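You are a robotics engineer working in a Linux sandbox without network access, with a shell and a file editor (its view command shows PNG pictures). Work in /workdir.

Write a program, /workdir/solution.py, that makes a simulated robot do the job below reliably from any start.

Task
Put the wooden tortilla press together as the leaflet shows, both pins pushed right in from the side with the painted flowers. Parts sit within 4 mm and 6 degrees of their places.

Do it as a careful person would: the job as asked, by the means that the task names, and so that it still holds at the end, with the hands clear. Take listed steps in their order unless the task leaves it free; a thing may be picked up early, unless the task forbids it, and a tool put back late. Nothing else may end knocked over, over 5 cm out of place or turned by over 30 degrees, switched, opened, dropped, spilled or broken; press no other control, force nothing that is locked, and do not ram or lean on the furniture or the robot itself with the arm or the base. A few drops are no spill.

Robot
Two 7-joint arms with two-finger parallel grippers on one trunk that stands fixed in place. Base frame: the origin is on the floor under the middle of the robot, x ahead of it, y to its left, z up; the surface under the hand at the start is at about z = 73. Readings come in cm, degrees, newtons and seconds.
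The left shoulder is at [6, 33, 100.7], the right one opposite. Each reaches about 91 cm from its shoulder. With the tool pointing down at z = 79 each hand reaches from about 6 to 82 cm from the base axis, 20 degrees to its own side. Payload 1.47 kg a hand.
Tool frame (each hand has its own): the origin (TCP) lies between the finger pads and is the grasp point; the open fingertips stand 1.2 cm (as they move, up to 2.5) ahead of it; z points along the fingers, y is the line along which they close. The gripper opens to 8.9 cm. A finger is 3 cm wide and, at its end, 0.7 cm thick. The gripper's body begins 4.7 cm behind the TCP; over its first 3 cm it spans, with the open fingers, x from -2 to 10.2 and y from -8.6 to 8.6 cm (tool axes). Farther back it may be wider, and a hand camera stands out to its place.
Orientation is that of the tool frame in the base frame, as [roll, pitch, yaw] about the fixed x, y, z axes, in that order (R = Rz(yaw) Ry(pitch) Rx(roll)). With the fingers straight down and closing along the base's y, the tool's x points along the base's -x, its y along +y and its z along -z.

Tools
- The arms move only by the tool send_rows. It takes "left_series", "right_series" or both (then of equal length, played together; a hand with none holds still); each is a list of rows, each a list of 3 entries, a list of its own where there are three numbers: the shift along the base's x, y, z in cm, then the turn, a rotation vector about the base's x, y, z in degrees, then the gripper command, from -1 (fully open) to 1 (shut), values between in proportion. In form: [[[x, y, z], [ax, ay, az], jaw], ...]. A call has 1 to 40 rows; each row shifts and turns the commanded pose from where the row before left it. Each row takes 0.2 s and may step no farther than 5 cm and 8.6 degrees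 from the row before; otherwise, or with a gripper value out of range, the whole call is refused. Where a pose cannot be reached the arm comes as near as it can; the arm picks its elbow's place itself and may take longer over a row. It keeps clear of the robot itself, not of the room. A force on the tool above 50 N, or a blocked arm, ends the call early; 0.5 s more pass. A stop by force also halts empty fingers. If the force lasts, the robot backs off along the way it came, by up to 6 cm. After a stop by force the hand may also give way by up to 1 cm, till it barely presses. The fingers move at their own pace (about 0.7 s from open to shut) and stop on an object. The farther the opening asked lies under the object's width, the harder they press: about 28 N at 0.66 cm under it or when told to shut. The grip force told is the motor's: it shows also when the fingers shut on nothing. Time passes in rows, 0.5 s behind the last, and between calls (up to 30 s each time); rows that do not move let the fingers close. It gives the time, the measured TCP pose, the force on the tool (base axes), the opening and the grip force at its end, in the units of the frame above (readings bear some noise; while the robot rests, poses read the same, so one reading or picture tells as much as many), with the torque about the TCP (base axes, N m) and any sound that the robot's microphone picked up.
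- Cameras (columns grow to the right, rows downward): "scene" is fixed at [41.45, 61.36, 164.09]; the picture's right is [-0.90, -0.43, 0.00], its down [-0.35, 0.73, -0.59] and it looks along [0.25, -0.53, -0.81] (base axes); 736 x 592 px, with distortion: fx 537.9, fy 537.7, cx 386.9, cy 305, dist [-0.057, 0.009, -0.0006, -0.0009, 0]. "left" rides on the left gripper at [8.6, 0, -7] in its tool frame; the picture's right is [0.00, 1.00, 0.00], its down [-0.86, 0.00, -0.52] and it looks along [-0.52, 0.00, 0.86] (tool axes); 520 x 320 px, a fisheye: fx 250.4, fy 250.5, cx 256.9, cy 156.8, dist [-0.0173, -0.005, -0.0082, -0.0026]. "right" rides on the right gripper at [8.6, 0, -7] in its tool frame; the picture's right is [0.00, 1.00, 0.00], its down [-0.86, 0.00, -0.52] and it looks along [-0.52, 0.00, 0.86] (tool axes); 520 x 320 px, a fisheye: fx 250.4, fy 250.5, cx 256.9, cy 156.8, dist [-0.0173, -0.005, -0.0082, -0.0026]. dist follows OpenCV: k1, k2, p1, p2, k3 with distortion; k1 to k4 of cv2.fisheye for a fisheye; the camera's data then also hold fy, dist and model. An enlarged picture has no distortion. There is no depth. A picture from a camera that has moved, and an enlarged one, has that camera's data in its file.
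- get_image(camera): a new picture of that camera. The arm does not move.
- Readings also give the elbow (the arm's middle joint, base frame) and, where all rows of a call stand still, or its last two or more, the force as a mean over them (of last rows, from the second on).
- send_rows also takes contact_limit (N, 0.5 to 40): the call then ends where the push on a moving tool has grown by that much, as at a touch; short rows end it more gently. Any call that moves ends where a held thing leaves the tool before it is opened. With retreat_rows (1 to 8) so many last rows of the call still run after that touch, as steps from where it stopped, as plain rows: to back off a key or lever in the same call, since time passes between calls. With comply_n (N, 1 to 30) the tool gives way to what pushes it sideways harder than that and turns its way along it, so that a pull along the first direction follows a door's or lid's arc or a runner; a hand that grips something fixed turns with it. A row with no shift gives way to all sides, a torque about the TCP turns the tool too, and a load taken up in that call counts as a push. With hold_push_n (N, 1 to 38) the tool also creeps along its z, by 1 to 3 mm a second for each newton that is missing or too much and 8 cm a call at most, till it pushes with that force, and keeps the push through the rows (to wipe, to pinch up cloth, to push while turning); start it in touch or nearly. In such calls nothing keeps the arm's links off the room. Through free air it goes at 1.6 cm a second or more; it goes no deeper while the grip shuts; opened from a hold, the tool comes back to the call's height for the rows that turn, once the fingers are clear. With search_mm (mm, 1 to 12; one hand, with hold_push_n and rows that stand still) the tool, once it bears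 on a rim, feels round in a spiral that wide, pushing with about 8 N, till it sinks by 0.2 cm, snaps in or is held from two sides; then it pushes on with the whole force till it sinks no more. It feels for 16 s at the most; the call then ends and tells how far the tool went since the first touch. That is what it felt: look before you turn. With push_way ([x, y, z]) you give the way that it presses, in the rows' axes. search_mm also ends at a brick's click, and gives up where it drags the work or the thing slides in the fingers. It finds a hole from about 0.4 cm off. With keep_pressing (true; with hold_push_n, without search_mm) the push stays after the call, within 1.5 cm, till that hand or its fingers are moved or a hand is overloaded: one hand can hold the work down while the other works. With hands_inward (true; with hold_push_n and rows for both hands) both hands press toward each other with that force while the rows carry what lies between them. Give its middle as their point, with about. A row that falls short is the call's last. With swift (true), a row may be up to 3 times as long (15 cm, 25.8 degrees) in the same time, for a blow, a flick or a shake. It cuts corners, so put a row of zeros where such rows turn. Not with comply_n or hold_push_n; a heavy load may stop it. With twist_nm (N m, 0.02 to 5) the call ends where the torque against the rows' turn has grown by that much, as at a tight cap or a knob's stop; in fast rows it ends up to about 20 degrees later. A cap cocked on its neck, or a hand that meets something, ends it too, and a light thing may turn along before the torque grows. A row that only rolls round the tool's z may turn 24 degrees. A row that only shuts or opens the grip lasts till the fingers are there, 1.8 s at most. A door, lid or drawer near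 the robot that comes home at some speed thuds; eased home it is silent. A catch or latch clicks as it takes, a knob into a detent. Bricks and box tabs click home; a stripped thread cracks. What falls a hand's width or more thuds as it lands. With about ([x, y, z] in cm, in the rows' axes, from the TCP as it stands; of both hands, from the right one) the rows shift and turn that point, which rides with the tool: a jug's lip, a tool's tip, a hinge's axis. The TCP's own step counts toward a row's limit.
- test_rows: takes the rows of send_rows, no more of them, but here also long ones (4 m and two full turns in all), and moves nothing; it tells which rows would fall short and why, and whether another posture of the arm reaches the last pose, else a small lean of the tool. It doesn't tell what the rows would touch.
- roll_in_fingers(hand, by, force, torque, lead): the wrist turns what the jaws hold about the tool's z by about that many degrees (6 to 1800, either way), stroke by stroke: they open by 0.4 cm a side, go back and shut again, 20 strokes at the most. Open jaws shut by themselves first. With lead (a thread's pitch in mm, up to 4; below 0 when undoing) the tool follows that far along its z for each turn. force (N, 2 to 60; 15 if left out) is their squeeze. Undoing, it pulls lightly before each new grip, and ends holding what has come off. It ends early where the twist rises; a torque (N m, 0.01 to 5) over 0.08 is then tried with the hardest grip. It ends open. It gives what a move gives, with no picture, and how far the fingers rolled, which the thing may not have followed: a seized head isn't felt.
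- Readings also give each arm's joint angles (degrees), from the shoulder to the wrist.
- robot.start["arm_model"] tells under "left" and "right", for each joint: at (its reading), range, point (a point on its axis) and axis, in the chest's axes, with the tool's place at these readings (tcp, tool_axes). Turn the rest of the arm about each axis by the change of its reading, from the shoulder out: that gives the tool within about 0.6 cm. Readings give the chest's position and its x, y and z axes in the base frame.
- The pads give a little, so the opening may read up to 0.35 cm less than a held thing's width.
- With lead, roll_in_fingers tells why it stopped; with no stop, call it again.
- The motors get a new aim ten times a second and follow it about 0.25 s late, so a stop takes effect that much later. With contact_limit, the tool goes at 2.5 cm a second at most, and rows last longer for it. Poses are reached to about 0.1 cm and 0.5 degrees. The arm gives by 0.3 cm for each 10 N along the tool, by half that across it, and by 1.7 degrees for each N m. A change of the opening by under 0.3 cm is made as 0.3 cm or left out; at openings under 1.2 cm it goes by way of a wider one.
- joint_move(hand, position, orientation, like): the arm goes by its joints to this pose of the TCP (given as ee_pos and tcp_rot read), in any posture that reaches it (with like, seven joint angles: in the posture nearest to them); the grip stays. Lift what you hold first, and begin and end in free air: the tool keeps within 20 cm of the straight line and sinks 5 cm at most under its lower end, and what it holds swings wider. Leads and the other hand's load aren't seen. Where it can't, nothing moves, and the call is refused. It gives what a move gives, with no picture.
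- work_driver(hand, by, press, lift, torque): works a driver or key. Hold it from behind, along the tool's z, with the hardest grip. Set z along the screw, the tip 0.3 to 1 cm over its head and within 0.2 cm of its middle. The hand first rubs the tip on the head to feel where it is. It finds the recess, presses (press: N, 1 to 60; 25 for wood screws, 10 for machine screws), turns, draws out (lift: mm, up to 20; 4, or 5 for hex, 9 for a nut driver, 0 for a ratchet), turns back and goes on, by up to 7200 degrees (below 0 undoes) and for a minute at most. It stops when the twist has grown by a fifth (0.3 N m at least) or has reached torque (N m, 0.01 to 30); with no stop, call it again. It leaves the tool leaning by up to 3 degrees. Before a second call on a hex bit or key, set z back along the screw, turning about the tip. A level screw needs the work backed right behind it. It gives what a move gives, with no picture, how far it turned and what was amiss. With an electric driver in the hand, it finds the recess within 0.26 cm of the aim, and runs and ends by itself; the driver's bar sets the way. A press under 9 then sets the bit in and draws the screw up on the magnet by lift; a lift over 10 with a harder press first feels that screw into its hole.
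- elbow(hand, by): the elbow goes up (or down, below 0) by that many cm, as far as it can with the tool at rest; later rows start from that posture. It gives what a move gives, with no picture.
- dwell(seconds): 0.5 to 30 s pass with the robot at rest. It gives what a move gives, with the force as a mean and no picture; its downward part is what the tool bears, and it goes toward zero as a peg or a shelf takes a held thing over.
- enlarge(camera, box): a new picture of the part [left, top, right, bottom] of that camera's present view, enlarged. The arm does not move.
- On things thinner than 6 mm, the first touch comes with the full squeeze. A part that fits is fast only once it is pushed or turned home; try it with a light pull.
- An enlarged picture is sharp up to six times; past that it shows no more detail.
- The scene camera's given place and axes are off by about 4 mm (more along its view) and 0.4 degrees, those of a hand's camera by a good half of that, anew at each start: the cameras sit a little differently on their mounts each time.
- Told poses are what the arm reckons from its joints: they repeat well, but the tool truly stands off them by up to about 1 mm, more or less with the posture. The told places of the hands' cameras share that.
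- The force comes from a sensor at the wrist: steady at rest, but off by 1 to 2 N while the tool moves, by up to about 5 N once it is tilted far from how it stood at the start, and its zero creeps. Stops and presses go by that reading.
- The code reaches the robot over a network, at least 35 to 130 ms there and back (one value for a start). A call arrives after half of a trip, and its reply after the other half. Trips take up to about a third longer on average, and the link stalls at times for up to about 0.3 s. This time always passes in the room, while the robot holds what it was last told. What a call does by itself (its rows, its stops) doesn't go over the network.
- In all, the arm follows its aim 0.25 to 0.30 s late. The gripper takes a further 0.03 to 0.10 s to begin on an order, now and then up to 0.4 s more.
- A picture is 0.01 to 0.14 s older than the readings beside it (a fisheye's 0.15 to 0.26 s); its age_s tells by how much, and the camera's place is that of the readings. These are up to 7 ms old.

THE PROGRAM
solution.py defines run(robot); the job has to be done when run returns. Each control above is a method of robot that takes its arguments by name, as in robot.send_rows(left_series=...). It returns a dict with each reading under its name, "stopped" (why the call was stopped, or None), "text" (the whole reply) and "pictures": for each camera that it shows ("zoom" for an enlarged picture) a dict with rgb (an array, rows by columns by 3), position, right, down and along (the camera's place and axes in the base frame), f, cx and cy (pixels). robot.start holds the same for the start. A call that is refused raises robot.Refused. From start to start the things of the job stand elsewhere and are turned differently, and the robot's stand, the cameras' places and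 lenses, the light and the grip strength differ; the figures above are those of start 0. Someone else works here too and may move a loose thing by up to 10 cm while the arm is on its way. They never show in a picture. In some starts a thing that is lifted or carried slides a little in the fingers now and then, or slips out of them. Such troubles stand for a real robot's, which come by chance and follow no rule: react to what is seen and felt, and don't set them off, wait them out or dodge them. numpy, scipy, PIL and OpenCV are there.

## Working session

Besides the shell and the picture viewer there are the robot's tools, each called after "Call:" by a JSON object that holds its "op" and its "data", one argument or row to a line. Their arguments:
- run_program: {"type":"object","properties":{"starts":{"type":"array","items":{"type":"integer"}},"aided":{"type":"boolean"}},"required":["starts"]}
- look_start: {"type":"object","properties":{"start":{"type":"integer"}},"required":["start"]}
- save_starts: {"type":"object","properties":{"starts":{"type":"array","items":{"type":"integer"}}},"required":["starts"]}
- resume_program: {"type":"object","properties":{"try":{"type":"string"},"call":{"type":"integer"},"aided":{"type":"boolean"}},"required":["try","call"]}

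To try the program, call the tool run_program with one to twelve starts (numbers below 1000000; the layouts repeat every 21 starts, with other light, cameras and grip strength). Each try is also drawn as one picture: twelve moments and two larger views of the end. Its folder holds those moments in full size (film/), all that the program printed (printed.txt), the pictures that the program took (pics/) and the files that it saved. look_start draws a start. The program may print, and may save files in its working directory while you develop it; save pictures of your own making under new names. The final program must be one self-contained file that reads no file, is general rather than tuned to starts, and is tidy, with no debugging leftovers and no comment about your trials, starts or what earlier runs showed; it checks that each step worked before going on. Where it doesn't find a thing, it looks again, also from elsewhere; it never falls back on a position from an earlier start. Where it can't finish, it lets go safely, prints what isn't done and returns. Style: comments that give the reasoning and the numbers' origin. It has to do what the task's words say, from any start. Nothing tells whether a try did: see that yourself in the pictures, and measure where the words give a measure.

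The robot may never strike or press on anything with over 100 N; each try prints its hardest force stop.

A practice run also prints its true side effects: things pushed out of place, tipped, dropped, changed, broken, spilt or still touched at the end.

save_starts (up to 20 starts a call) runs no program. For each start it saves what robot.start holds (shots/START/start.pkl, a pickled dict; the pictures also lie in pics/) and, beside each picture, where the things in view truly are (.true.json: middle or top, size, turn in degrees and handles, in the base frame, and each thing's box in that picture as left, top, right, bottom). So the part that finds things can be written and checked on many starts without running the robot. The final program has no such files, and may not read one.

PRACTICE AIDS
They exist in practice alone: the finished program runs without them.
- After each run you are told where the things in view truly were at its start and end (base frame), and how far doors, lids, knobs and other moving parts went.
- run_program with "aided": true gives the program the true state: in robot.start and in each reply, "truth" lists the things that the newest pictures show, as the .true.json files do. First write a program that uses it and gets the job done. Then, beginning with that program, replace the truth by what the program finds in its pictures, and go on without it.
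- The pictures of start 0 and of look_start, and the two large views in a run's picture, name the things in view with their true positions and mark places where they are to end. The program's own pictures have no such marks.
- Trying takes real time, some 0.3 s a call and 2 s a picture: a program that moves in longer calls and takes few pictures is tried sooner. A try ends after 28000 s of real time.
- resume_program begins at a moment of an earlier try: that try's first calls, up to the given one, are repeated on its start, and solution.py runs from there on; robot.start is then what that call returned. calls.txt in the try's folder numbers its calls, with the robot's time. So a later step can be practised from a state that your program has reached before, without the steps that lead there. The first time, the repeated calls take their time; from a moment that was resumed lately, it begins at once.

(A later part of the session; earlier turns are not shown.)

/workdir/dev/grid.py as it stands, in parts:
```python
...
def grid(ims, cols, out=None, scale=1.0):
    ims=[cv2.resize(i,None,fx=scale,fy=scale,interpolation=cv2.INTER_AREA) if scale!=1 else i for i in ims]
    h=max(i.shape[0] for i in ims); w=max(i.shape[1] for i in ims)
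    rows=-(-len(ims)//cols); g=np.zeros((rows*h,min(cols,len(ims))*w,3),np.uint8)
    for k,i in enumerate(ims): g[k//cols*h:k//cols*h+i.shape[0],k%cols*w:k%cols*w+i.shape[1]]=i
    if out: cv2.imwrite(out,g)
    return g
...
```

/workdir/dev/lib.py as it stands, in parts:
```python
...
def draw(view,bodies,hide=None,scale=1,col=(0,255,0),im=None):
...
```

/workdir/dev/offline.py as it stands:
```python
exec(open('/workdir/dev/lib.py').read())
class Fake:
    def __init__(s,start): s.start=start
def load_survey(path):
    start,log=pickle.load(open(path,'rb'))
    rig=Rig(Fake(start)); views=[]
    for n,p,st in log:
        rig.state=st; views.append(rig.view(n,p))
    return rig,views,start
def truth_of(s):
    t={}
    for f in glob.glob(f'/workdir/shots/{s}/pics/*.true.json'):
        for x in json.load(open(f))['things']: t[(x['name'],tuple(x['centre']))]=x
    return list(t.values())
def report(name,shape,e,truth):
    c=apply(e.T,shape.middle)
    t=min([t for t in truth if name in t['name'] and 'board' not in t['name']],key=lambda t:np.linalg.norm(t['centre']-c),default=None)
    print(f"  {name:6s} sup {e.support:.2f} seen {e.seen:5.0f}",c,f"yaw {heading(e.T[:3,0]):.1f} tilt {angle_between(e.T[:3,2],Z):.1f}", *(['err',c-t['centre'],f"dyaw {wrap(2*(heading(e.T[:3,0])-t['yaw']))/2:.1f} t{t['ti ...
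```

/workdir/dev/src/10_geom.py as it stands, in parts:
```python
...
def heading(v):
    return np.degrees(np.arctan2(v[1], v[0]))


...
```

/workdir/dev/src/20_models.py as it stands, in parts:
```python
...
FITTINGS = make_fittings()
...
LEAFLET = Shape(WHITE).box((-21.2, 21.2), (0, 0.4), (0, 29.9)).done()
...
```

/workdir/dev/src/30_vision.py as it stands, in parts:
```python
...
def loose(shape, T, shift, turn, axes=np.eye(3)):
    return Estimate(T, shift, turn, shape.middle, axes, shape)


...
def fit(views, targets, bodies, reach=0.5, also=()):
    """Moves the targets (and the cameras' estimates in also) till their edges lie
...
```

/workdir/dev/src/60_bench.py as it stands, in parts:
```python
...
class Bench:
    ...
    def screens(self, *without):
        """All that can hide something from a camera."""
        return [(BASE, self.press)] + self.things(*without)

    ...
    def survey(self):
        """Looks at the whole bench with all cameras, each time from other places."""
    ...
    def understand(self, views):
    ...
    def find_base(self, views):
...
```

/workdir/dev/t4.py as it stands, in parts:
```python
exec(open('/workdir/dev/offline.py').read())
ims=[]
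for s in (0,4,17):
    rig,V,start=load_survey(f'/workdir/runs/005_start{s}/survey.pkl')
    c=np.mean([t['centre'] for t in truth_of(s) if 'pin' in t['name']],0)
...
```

Call:
{"op": "run_program", "data": {
  "starts": [0,4,8,17],
  "aided": true
}}

```text
start 0: the program ran to its end; ended at 54 s after 40 calls; force stops 0; side effects: none; picture: runs/006_start0/film.png
truly, at the start (base frame, cm): short post middle [69.8, -13.0, 77.6], turned 150.0 degrees; short post middle [85.7, -19.9, 77.6], turned 28.0 degrees; tall post middle [76.3, -27.8, 79.0], turned 68.0 degrees; tall post middle [80.2, -15.2, 79.0], turned -90.0 degrees; wooden press plate middle [76.7, 40.4, 76.3], turned 166.0 degrees; wooden press lever middle [48.0, 11.3, 75.0], turned -53.0 degrees; press pin middle [59.1, -15.3, 75.6], turned -90.0 degrees; press pin middle [59.1, -22.3, 75.6], turned -90.0 degrees
truly, at the end (base frame, cm): short post middle [69.8, -13.0, 77.6], turned 150.0 degrees; short post middle [85.7, -19.9, 77.6], turned 28.0 degrees; tall post middle [76.3, -27.8, 79.0], turned 68.0 degrees; tall post middle [80.2, -15.2, 79.0], turned -90.0 degrees; wooden press plate middle [76.7, 40.4, 76.3], turned 166.0 degrees; wooden press lever middle [48.0, 11.3, 75.0], turned -53.0 degrees; press pin middle [59.1, -15.3, 75.6], turned -90.0 degrees; press pin middle [59.1, -22.3, 75.6], turned -90.0 degrees

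start 4: the program ran to its end; ended at 53 s after 40 calls; force stops 0; side effects: none; picture: runs/006_start4/film.png
truly, at the start (base frame, cm): short post middle [67.7, -25.2, 77.6], turned -90.0 degrees; short post middle [63.0, -26.3, 77.6], turned 105.0 degrees; tall post middle [63.4, -35.0, 79.0], turned -14.0 degrees; tall post middle [71.8, -24.2, 79.0], turned -47.0 degrees; wooden press plate middle [64.0, 22.0, 76.3], turned 17.0 degrees; wooden press lever middle [46.9, -7.5, 75.2], turned -66.0 degrees; press pin middle [54.1, -25.3, 75.6], turned -90.0 degrees; press pin middle [54.1, -32.3, 75.6], turned -90.0 degrees; wooden press base middle [65.7, -5.2, 75.6], turned -90.0 degrees; press board middle [63.7, -5.2, 74.3], turned -90.0 degrees
truly, at the end (base frame, cm): short post middle [67.7, -25.2, 77.6], turned -90.0 degrees; short post middle [63.0, -26.3, 77.6], turned 105.0 degrees; tall post middle [63.4, -35.0, 79.0], turned -14.0 degrees; tall post middle [71.8, -24.2, 79.0], turned -47.0 degrees; wooden press plate middle [64.0, 22.0, 76.3], turned 17.0 degrees; wooden press lever middle [46.9, -7.5, 75.2], turned -66.0 degrees; press pin middle [54.1, -25.3, 75.6], turned -90.0 degrees; press pin middle [54.1, -32.3, 75.6], turned -90.0 degrees
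truly, parts that move: pink gift box right inner wall turns from 90 (shut) to 0 (open) degrees: 0 at the start, 0 to 0 on the way, 0 at the end

start 8: the program ran to its end; ended at 59 s after 41 calls; force stops 0; side effects: none; picture: runs/006_start8/film.png
truly, at the start (base frame, cm): short post middle [64.5, -21.9, 77.6], turned -121.0 degrees; short post middle [87.6, -35.2, 73.9], turned 84.0 degrees; tall post middle [77.1, -32.1, 79.0], turned -12.0 degrees; tall post middle [77.8, -3.5, 79.0], turned -6.0 degrees; wooden press plate middle [68.0, 28.8, 76.3], turned -119.0 degrees; wooden press lever middle [47.9, 4.1, 75.2], turned 77.0 degrees; press pin middle [54.1, -20.3, 75.6], turned -90.0 degrees; press pin middle [54.1, -27.3, 75.6], turned -90.0 degrees; wooden press base middle [65.7, -0.2, 75.6], turned -90.0 degrees; press board middle [63.7, -0.2, 74.3], turned -90.0 degrees
truly, at the end (base frame, cm): short post middle [64.5, -21.9, 77.6], turned -121.0 degrees; short post middle [87.6, -35.2, 73.9], turned 84.0 degrees; tall post middle [77.1, -32.1, 79.0], turned -12.0 degrees; tall post middle [77.8, -3.5, 79.0], turned -6.0 degrees; wooden press plate middle [68.0, 28.8, 76.3], turned -119.0 degrees; wooden press lever middle [47.9, 4.1, 75.2], turned 77.0 degrees; press pin middle [54.1, -20.3, 75.6], turned -90.0 degrees; press pin middle [54.1, -27.3, 75.6], turned -90.0 degrees; coconut bar middle [39.0, 69.1, 73.9], turned -175.0 degrees
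truly, parts that move: pink gift box right inner wall turns from 90 (shut) to 0 (open) degrees: 0 at the start, 0 to 0 on the way, 0 at the end

start 17: the program ran to its end; ended at 57 s after 40 calls; force stops 0; side effects: none; picture: runs/006_start17/film.png
truly, at the start (base frame, cm): short post middle [79.1, -6.6, 77.6], turned -52.0 degrees; short post middle [71.8, -29.3, 77.6], turned -128.0 degrees; tall post middle [66.9, -32.3, 79.0], turned 33.0 degrees; tall post middle [75.2, -20.2, 79.0], turned -90.0 degrees; wooden press plate middle [66.9, 32.4, 76.3], turned 118.0 degrees; wooden press lever middle [43.9, 7.1, 74.8], turned 83.0 degrees; press pin middle [54.1, -20.3, 75.6], turned -90.0 degrees; press pin middle [54.1, -27.3, 75.6], turned -90.0 degrees; wooden press base middle [65.7, -0.2, 75.6], turned -90.0 degrees; press board middle [63.7, -0.2, 74.3], turned -90.0 degrees
truly, at the end (base frame, cm): short post middle [79.1, -6.6, 77.6], turned -52.0 degrees; short post middle [71.8, -29.3, 77.6], turned -128.0 degrees; tall post middle [66.9, -32.3, 79.0], turned 33.0 degrees; tall post middle [75.2, -20.2, 79.0], turned -90.0 degrees; wooden press plate middle [66.9, 32.4, 76.3], turned 118.0 degrees; wooden press lever middle [43.9, 7.1, 74.8], turned 83.0 degrees; press pin middle [54.1, -20.3, 75.6], turned -90.0 degrees; press pin middle [54.1, -27.3, 75.6], turned -90.0 degrees
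truly, parts that move: pink gift box right inner wall turns from 90 (shut) to 0 (open) degrees: 0 at the start, 0 to 0 on the way, 0 at the end
```

```bash
cd /workdir/dev && cat ../runs/006_start8/moves.txt; echo; cat ../runs/006_start0/moves.txt; echo; cat > t3.py <<'E'
exec(open('/workdir/dev/offline.py').read())
for d in sys.argv[1:]:
    s=int(d.split('start')[1])
    rig,V,start=load_survey(d+'/survey.pkl'); truth=truth_of(s%21); print('start',s)
    t0=time.time(); b=Bench(rig); b.understand(V); print('  time',time.time()-t0,'base',b.site[:3,3],heading(b.site[:3,0]),[c.mount.x for c in rig.cameras.values()],[c.white for c in rig.cameras.values()])
    for p in b.parts:
        if p.T is None: print('  LOST',p.kind.name,p.estimate and p.estimate.support); continue
        s0=p.estimate.support; e=loose(p.shape,p.T,.01,.01); fit(V,[e],b.screens(p),.05); print(f'{s0:.2f}',end=''); report(p.kind.name.split()[0],p.shape,e,truth)
    grid([draw(v,[x for x in b.screens() if x[0] not in (LEAFLET,FITTINGS)],scale=1)[:400] for v in V],3,f'/workdir/dev/tmp/f{s}.png')
E
(python3 t3.py ../runs/006_start{0,4} > tmp/a.txt 2>&1 & python3 t3.py ../runs/006_start{8,17} > tmp/b.txt 2>&1; wait); cat tmp/a.txt tmp/b.txt
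```

```text
right [ -10.8  -48.6  -15.8  143.9  -11.9   83.6 -109.8] [  32.66   81.86 -123.65] 11.0
left [  21.9  -27.1   -2.6  137.3   -1.2   69.6 -145.2] [  29.35   69.88 -146.05] 13.3
left [  22.4    4.8   -1.2  110.7    0.3   64.9 -138.7] [  18.14   64.4  -138.65] 15.8
left [ 28.7  28.   -4.7  80.5   2.4  71.8 -71.1] [  8.05  71.5  -69.71] 19.2
left [ 27.   27.  -23.7  84.2  11.2  71.2   2.1] [ 9.12 70.21  8.66] 23.5
left [ 47.4  -8.8 -14.1 124.1  -2.4  64.5  79.3] [23.48 64.47 77.56] 26.6
left [ -23.7  -46.3   -7.   144.    -5.1   82.1 -117.7] [  32.65   81.84 -123.75] 34.2
right [  24.1  -26.8   -4.4  136.8   -2.2   70.3 -144.4] [  29.34   69.86 -145.99] 37.8
right [  24.6    4.5   -3.3  111.1    0.2   64.3 -138.6] [  18.12   64.41 -138.61] 40.3
right [ 30.3  27.7  -6.6  81.1   3.   71.2 -71.8] [  8.02  71.54 -69.68] 43.8
right [ 26.7  26.5 -23.2  85.1  10.7  70.4   2.4] [ 9.1  70.23  8.69] 48.1
right [ 49.5  -8.9 -16.1 124.1  -2.7  64.3  79.9] [23.45 64.47 77.6 ] 51.2
right [ -19.   -46.7  -10.2  143.9   -7.6   82.3 -114.9] [  32.66   81.86 -123.65] 58.7
right [ -13.   -47.7  -14.2  143.7  -10.5   83.2 -111.5] [  32.64   81.83 -123.7 ] 5.8
left [  52.6  -31.   -28.1  136.7  -14.8   71.8 -132.2] [  29.34   69.87 -146.01] 8.3
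left [  54.9    5.6  -34.7  110.9    3.5   64.5 -141.3] [  18.12   64.41 -138.62] 10.9
left [ 53.   32.6 -38.4  80.4  20.6  74.  -81.8] [  8.03  71.53 -69.69] 14.5
left [ 50.4  38.4 -59.2  83.2  33.3  77.1 -10.6] [ 9.11 70.23  8.68] 18.9
left [ 150.2   16.3 -122.9  123.6   15.2   66.2   64.8] [23.45 64.47 77.59] 23.4
left [ 122.8   48.2 -164.2  143.7   11.9   83.8 -137.9] [  32.65   81.85 -123.68] 29.2
right [  21.2  -27.    -1.8  137.2   -1.    69.8 -145. ] [  29.34   69.86 -146.05] 32.9
right [  21.8    4.6   -0.4  110.9    0.    64.7 -138.9] [  18.12   64.41 -138.64] 35.5
right [ 28.3  27.7  -4.   80.8   1.9  71.5 -70.5] [  8.02  71.54 -69.71] 39.1
right [ 24.7  26.6 -20.7  84.2   9.5  70.9   2.8] [ 9.1  70.24  8.66] 43.5
right [ 44.3  -8.8 -11.  124.2  -2.2  64.2  79.2] [23.45 64.47 77.56] 46.7
right [ -14.2  -47.4  -13.3  143.8  -10.    82.9 -111.8] [  32.64   81.83 -123.7 ] 54.3
start 0
  time 59.83546185493469 base [70.64  4.84 77.2 ] -89.69471228830572 [array([ 0.44,  0.5 , -0.63,  0.01,  0.06, -0.32]), array([-0.13,  0.42, -0.36,  0.12,  0.37, -0.17]), array([ 0.16, -0.08,  0.62, -0.09,  0.43, -0.08])] [array([-0.08,  0.06], dtype=float32), array([0.05, 0.13], dtype=float32), array([0.09, 0.14], dtype=float32)]
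0.84  short  sup 0.86 seen   136 [ 69.89 -13.02  77.57] yaw -30.2 tilt 0.2 err [ 0.09 -0.02 -0.03] dyaw -0.2 t0
0.78  short  sup 0.77 seen    93 [ 85.8  -19.86  77.43] yaw 86.3 tilt 2.1 err [ 0.1   0.04 -0.17] dyaw 58.3 t0
  LOST plate 0.27453848845446704
0.95  pin    sup 0.96 seen    70 [ 59.2  -15.32  75.61] yaw -89.5 tilt 0.8 err [ 0.1  -0.02  0.01] dyaw 0.5 t90
0.94  tall   sup 0.94 seen   131 [ 76.44 -27.81  78.85] yaw 68.7 tilt 0.5 err [ 0.14 -0.01 -0.15] dyaw 0.7 t0
0.84  tall   sup 0.85 seen   145 [ 80.28 -15.15  78.92] yaw 90.7 tilt 0.2 err [ 0.08  0.05 -0.08] dyaw 0.7 t0
0.87  lever  sup 0.89 seen   519 [47.83 11.17 74.91] yaw -52.7 tilt 4.8 err [-0.17 -0.13 -0.09] dyaw 0.3 t5
0.93  pin    sup 0.93 seen    63 [ 59.24 -22.29  75.66] yaw -89.3 tilt 1.3 err [0.14 0.01 0.06] dyaw 0.7 t90
start 4
  time 43.27610778808594 base [65.75 -5.24 77.25] -90.24499771396079 [array([-0.18,  0.04,  0.8 ,  0.21,  0.01,  0.  ]), array([ 0.07, -0.23, -0.14, -0.12, -0.16,  0.45]), array([-0.07,  0.29, -0.06,  0.03, -0.2 ,  0.16])] [array([0.05, 0.16], dtype=float32), array([0.06, 0.14], dtype=float32), array([0.04, 0.15], dtype=float32)]
0.86  short  sup 0.87 seen   125 [ 62.93 -26.39  77.56] yaw 104.7 tilt 0.4 err [-0.07 -0.09 -0.04] dyaw -0.3 t0
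0.84  short  sup 0.84 seen   125 [ 67.69 -25.32  77.54] yaw 90.3 tilt 0.7 err [-0.01 -0.12 -0.06] dyaw 0.3 t0
0.46  plate  sup 0.46 seen   761 [65.7  24.95 76.24] yaw -72.9 tilt 0.2 err [ 1.7   2.95 -0.06] dyaw -89.9 t0
0.89  pin    sup 0.89 seen    56 [ 54.11 -25.28  75.55] yaw -89.9 tilt 0.2 err [ 0.01  0.02 -0.05] dyaw 0.1 t90
0.82  tall   sup 0.88 seen   130 [ 71.81 -24.32  78.95] yaw 133.4 tilt 0.1 err [ 0.01 -0.12 -0.05] dyaw 0.4 t0
0.89  tall   sup 0.92 seen   114 [ 63.31 -35.15  78.9 ] yaw -14.6 tilt 0.4 err [-0.09 -0.15 -0.1 ] dyaw -0.6 t0
0.85  lever  sup 0.85 seen   498 [46.92 -7.53 75.14] yaw -66.3 tilt 0.5 err [ 0.02 -0.03 -0.06] dyaw -0.3 t0
0.93  pin    sup 0.93 seen    48 [ 54.09 -32.33  75.48] yaw -89.9 tilt 0.6 err [-0.01 -0.03 -0.12] dyaw 0.1 t90
start 8
  time 51.658498764038086 base [65.7  -0.13 77.19] -89.70750183152435 [array([ 0.12,  0.35,  0.1 ,  0.27, -0.35, -0.46]), array([-0.32,  0.18, -0.1 ,  0.  ,  0.06, -0.45]), array([ 0.13,  0.05,  0.2 , -0.23,  0.21, -0.15])] [array([0.06, 0.11], dtype=float32), array([0.07, 0.11], dtype=float32), array([0.06, 0.14], dtype=float32)]
0.88  short  sup 0.87 seen   157 [ 64.58 -21.78  77.52] yaw 60.6 tilt 0.3 err [ 0.08  0.12 -0.08] dyaw 1.6 t0
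0.80  short  sup 0.80 seen    81 [ 87.85 -35.18  73.59] yaw 84.5 tilt 88.7 err [ 0.25  0.02 -0.31] dyaw 0.5 t90
0.78  plate  sup 0.78 seen   638 [67.83 28.9  76.22] yaw -118.6 tilt 0.2 err [-0.17  0.1  -0.08] dyaw 0.4 t0
0.93  pin    sup 0.93 seen    54 [ 54.33 -27.17  75.55] yaw -89.2 tilt 1.2 err [ 0.23  0.13 -0.05] dyaw 0.8 t90
0.86  tall   sup 0.87 seen   106 [ 77.24 -31.96  78.85] yaw -13.5 tilt 0.2 err [ 0.14  0.14 -0.15] dyaw -1.5 t0
0.85  tall   sup 0.84 seen   107 [77.77 -3.36 78.99] yaw 175.5 tilt 0.2 err [-0.03  0.14 -0.01] dyaw 1.5 t0
0.78  lever  sup 0.79 seen   541 [47.87  4.1  75.11] yaw 77.2 tilt 0.2 err [-0.03  0.   -0.09] dyaw 0.2 t0
0.94  pin    sup 0.94 seen    62 [ 54.3  -20.17  75.56] yaw -89.4 tilt 1.2 err [ 0.2   0.13 -0.04] dyaw 0.6 t90
start 17
  time 46.963702917099 base [65.76 -0.29 76.98] -90.12786410797708 [array([ 0.16,  0.24, -0.3 ,  0.01, -0.01, -0.11]), array([-0.11, -0.09, -0.22, -0.04,  0.01, -0.17]), array([ 0.03, -0.3 , -0.22,  0.13, -0.04,  0.14])] [array([0.04, 0.16], dtype=float32), array([0.03, 0.12], dtype=float32), array([0.06, 0.13], dtype=float32)]
0.92  short  sup 0.92 seen   132 [ 71.76 -29.39  77.34] yaw 51.6 tilt 0.3 err [-0.04 -0.09 -0.26] dyaw -0.4 t0
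0.87  short  sup 0.88 seen   106 [79.1  -6.71 77.41] yaw 128.2 tilt 0.2 err [-0.   -0.11 -0.19] dyaw 0.2 t0
0.68  plate  sup 0.68 seen   650 [64.79 36.35 75.95] yaw -61.7 tilt 0.5 err [-2.11  3.95 -0.35] dyaw 0.3 t0
0.94  pin    sup 0.94 seen    62 [ 54.18 -20.25  75.38] yaw -90.0 tilt 0.8 err [ 0.08  0.05 -0.22] dyaw 0.0 t90
0.94  tall   sup 0.94 seen   141 [ 66.85 -32.37  78.71] yaw 33.7 tilt 0.1 err [-0.05 -0.07 -0.29] dyaw 0.7 t0
0.90  tall   sup 0.90 seen   137 [ 75.18 -20.27  78.72] yaw 89.4 tilt 0.6 err [-0.02 -0.07 -0.28] dyaw -0.6 t0
0.87  lever  sup 0.87 seen   493 [43.92  7.01 74.5 ] yaw 83.3 tilt 16.3 err [ 0.02 -0.09 -0.3 ] dyaw 0.3 t14
0.95  pin    sup 0.95 seen    54 [ 54.16 -27.24  75.41] yaw -89.5 tilt 1.6 err [ 0.06  0.06 -0.19] dyaw 0.5 t90
```

```bash
cd /workdir/dev && export OMP_NUM_THREADS=1 OPENBLAS_NUM_THREADS=1 && python3 -m cProfile -s cumtime t3.py ../runs/006_start4 2>&1 | head -60
```

```text
start 4
  time 30.860092401504517 base [65.75 -5.24 77.25] -90.24499771396076 [array([-0.18,  0.04,  0.8 ,  0.21,  0.01,  0.  ]), array([ 0.07, -0.23, -0.14, -0.12, -0.16,  0.45]), array([-0.07,  0.29, -0.06,  0.03, -0.2 ,  0.16])] [array([0.05, 0.16], dtype=float32), array([0.06, 0.14], dtype=float32), array([0.04, 0.15], dtype=float32)]
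0.86  short  sup 0.87 seen   125 [ 62.93 -26.39  77.56] yaw 104.7 tilt 0.4 err [-0.07 -0.09 -0.04] dyaw -0.3 t0
0.84  short  sup 0.84 seen   125 [ 67.69 -25.32  77.54] yaw 90.3 tilt 0.7 err [-0.01 -0.12 -0.06] dyaw 0.3 t0
0.46  plate  sup 0.46 seen   761 [65.7  24.95 76.24] yaw -72.9 tilt 0.2 err [ 1.7   2.95 -0.06] dyaw -89.9 t0
0.89  pin    sup 0.89 seen    56 [ 54.11 -25.28  75.55] yaw -89.9 tilt 0.2 err [ 0.01  0.02 -0.05] dyaw 0.1 t90
0.82  tall   sup 0.88 seen   130 [ 71.81 -24.32  78.95] yaw 133.4 tilt 0.1 err [ 0.01 -0.12 -0.05] dyaw 0.4 t0
0.89  tall   sup 0.92 seen   114 [ 63.31 -35.15  78.9 ] yaw -14.6 tilt 0.4 err [-0.09 -0.15 -0.1 ] dyaw -0.6 t0
0.85  lever  sup 0.85 seen   498 [46.92 -7.53 75.14] yaw -66.3 tilt 0.5 err [ 0.02 -0.03 -0.06] dyaw -0.3 t0
0.93  pin    sup 0.93 seen    48 [ 54.09 -32.33  75.48] yaw -89.9 tilt 0.6 err [-0.01 -0.03 -0.12] dyaw 0.1 t90
         13770402 function calls (13755708 primitive calls) in 32.558 seconds

   Ordered by: cumulative time

   ncalls  tottime  percall  cumtime  percall filename:lineno(function)
    387/1    0.004    0.000   32.559   32.559 {built-in method builtins.exec}
        1    0.001    0.001   32.559   32.559 t3.py:1(<module>)
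        1    0.000    0.000   30.860   30.860 60_bench.py:100(understand)
       64    0.308    0.005   19.189    0.300 30_vision.py:230(fit)
        8    0.004    0.001   14.895    1.862 60_bench.py:138(find)
        9    0.001    0.000   14.189    1.577 50_find.py:73(best_fit)
    56445    4.883    0.000   11.766    0.000 30_vision.py:62(project)
     3751    0.398    0.000   10.121    0.003 30_vision.py:126(__init__)
      968    0.234    0.000    9.679    0.010 30_vision.py:113(lookup)
     4675    0.467    0.000    9.021    0.002 30_vision.py:81(unhidden)
        4    0.123    0.031    8.760    2.190 50_find.py:12(visual_hull)
    11585    0.702    0.000    7.756    0.001 30_vision.py:193(equations)
    61742    3.645    0.000    7.461    0.000 10_geom.py:178(hides)
     2397    0.040    0.000    6.445    0.003 {built-in method builtins.sum}
   607364    6.407    0.000    6.407    0.000 {method 'reduce' of 'numpy.ufunc' objects}
        1    0.001    0.001    6.372    6.372 60_bench.py:116(find_base)
       48    0.027    0.001    5.818    0.121 50_find.py:16(<genexpr>)
        2    0.000    0.000    4.396    2.198 60_bench.py:128(calibrate)
   432897    0.162    0.000    3.530    0.000 {method 'sum' of 'numpy.ndarray' objects}
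   432897    0.099    0.000    3.368    0.000 _methods.py:49(_sum)
       17    0.017    0.001    3.065    0.180 50_find.py:26(likely_poses)
   155612    0.600    0.000    2.819    0.000 30_vision.py:27(T)
     1104    2.368    0.002    2.788    0.003 50_find.py:41(filling)
    69554    0.174    0.000    2.638    0.000 30_vision.py:58(T)
     2393    0.613    0.000    2.434    0.001 30_vision.py:154(search)
   455209    0.724    0.000    2.297    0.000 10_geom.py:18(pose)
    12185    0.081    0.000    1.892    0.000 30_vision.py:187(misses)
   112907    0.047    0.000    1.744    0.000 {method 'all' of 'numpy.ndarray' objects}
   278284    0.846    0.000    1.721    0.000 10_geom.py:35(inv)
   114355    0.030    0.000    1.699    0.000 _methods.py:66(_all)
   208777    1.448    0.000    1.471    0.000 10_geom.py:39(apply)
       74    0.002    0.000    1.081    0.015 30_vision.py:223(colour_share)
       56    0.002    0.000    0.992    0.018 __init__.py:1(<module>)
   420758    0.172    0.000    0.959    0.000 fromnumeric.py:51(_wrapfunc)
    56445    0.648    0.000    0.884    0.000 _polynomial_impl.py:711(polyval)
   456002    0.585    0.000    0.803    0.000 _twodim_base_impl.py:176(eye)
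   235509    0.080    0.000    0.762    0.000 {method 'clip' of 'numpy.ndarray' objects}
   209579    0.220    0.000    0.739    0.000 numeric.py:680(flatnonzero)
   205826    0.163    0.000    0.701    0.000 fromnumeric.py:2241(clip)
   175387    0.693    0.000    0.693    0.000 {Rodrigues}
   237910    0.687    0.000    0.687    0.000 _methods.py:98(_clip)
     5939    0.063    0.000    0.673    0.000 _methods.py:117(_mean)
     3540    0.005    0.000    0.652    0.000 {method 'mean' of 'numpy.ndarray' objects}
        1    0.000    0.000    0.618    0.618 <string>:1(<module>)
    15200    0.190    0.000    0.613    0.000 numeric.py:1556(cross)
```

View /workdir/dev/tmp/f0.png

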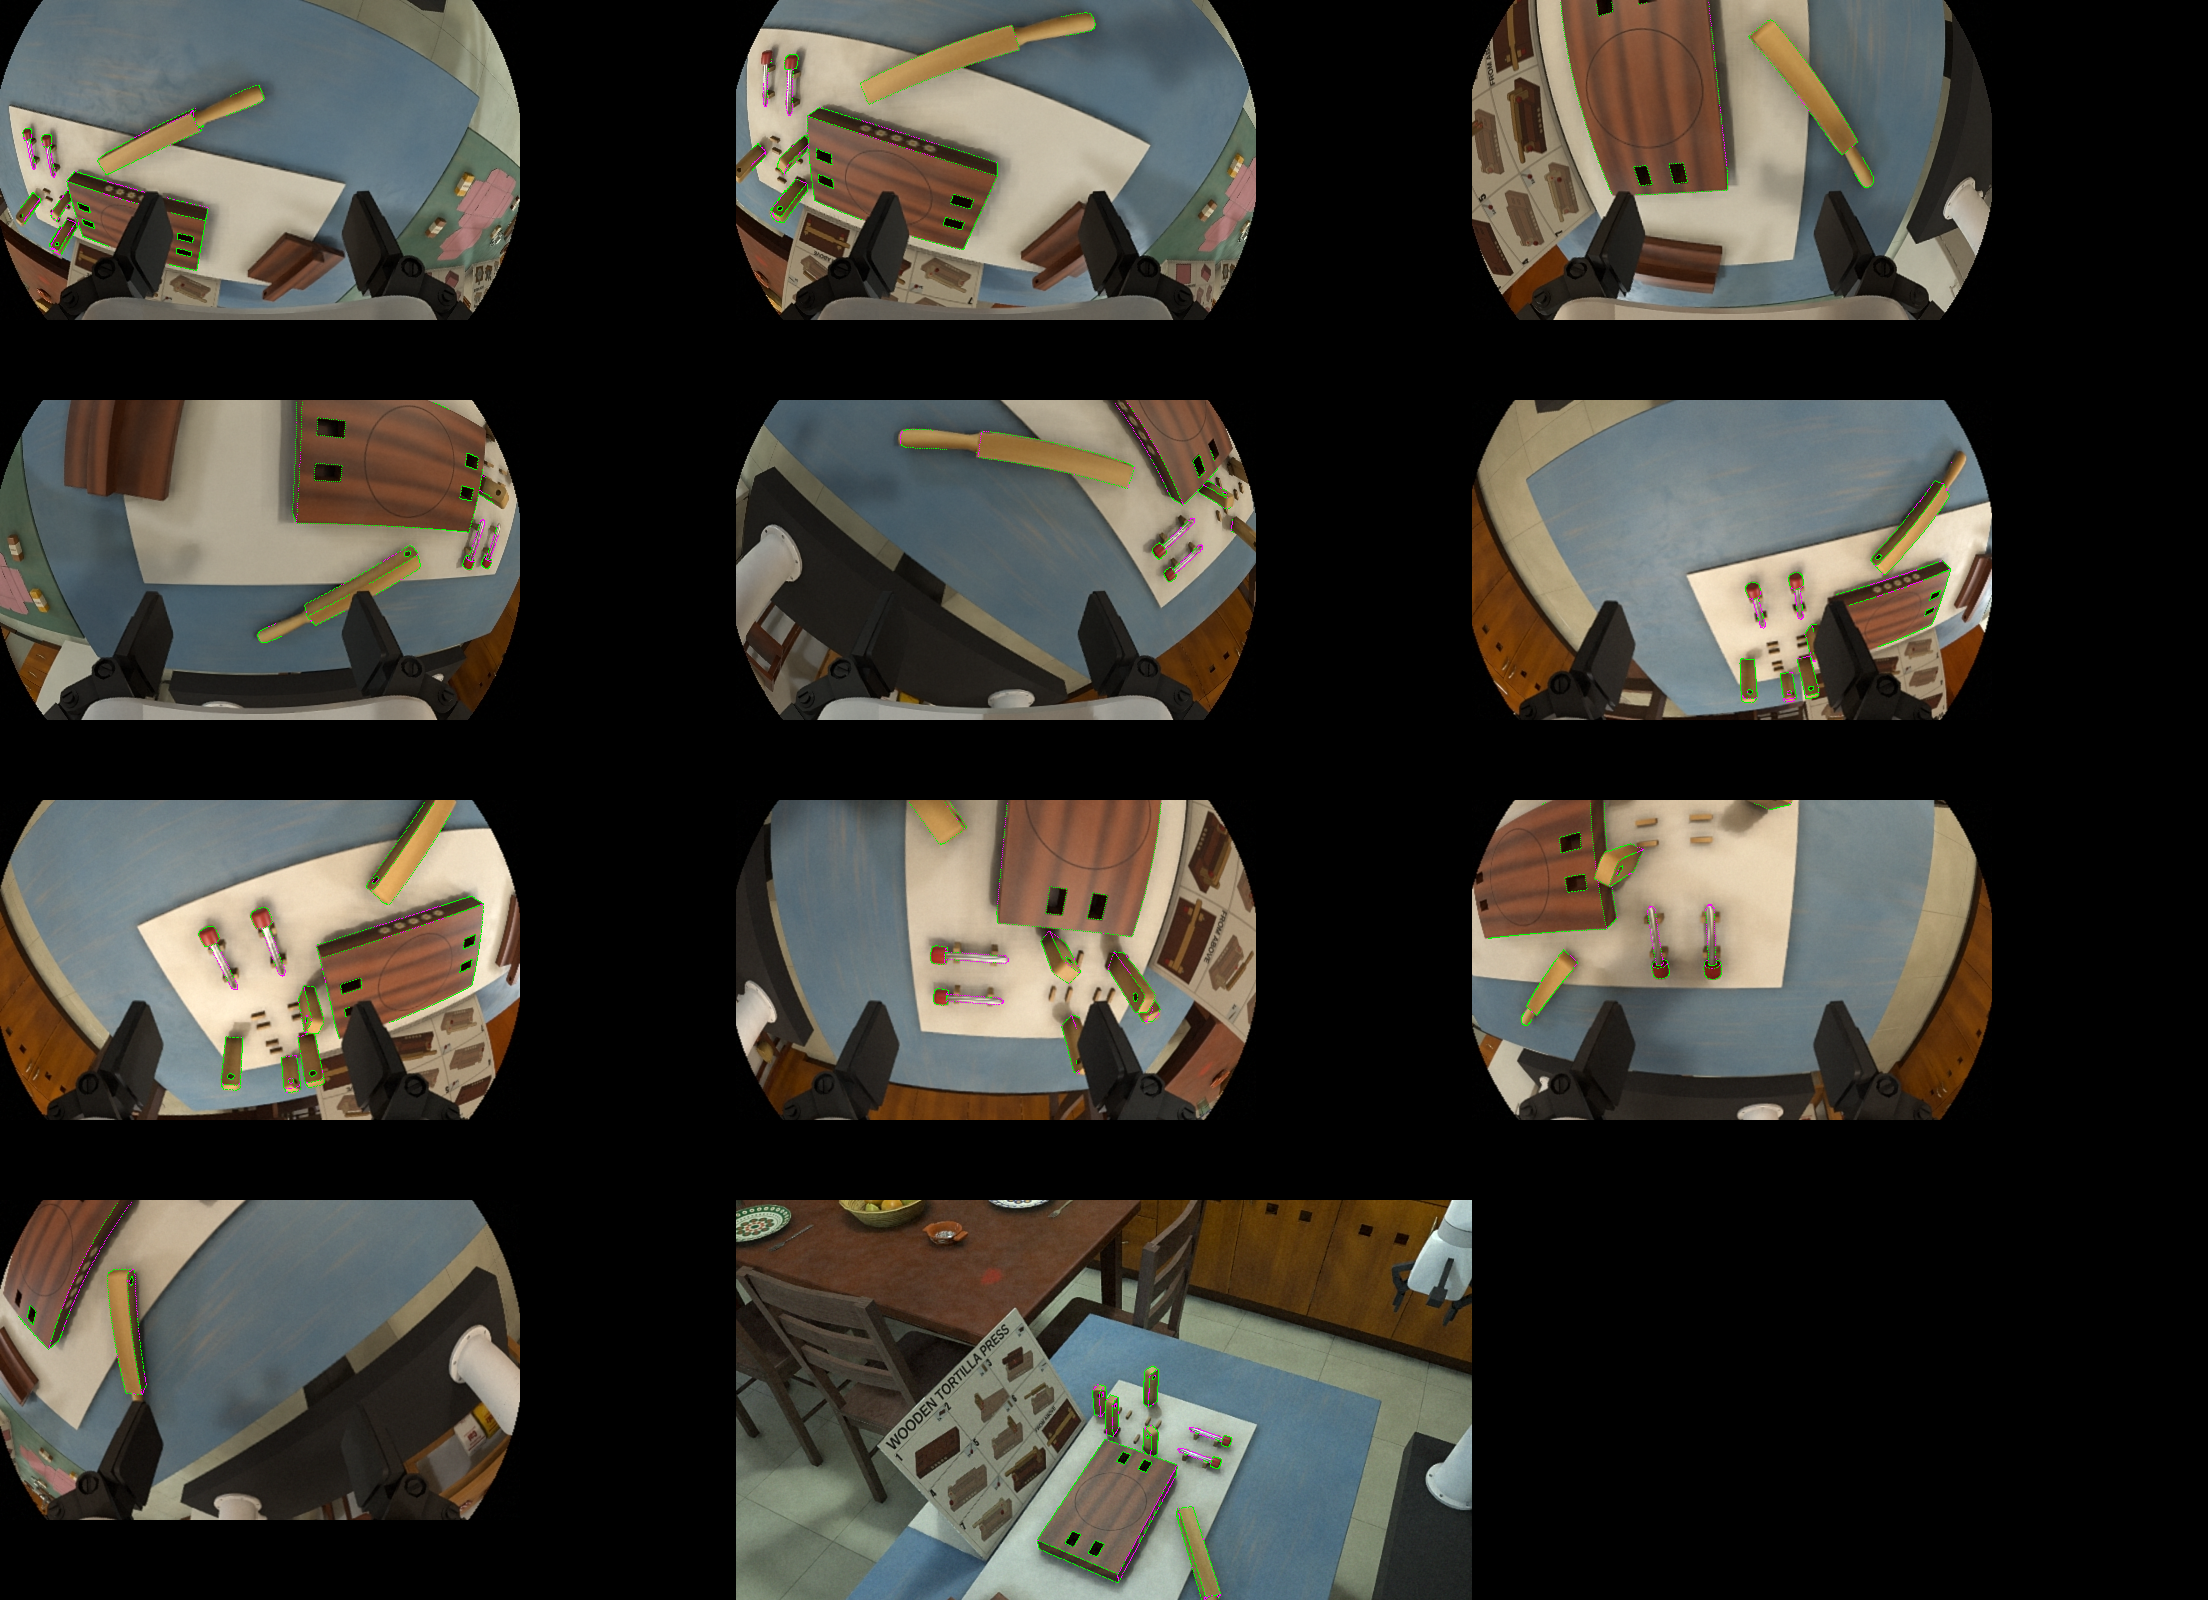

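```bash
cd /workdir/dev && cat > t4.py <<'E'
exec(open('/workdir/dev/offline.py').read())
ims=[]
for s in (0,4):
    rig,V,start=load_survey(f'/workdir/runs/006_start{s}/survey.pkl')
    b=Bench(rig); b.find_base(V)
    for v in (V[3],V[8]):
        im=draw(v,v.robot_bodies[:1] if v is V[3] else v.robot_bodies[-1:],scale=5)
        ims+=[im[850:1450,500:1000],im[850:1450,1650:2150]]
grid(ims,4,'g.png')
print([r for r in start['arm_model']['right']['range']])
E
python3 t4.py
```

```text
[[-175.0, 175.0], [-116.0, 118.0], [-175.0, 175.0], [-3.0, 181.0], [-175.0, 175.0], [-95.0, 178.0], [-175.0, 175.0]]
```

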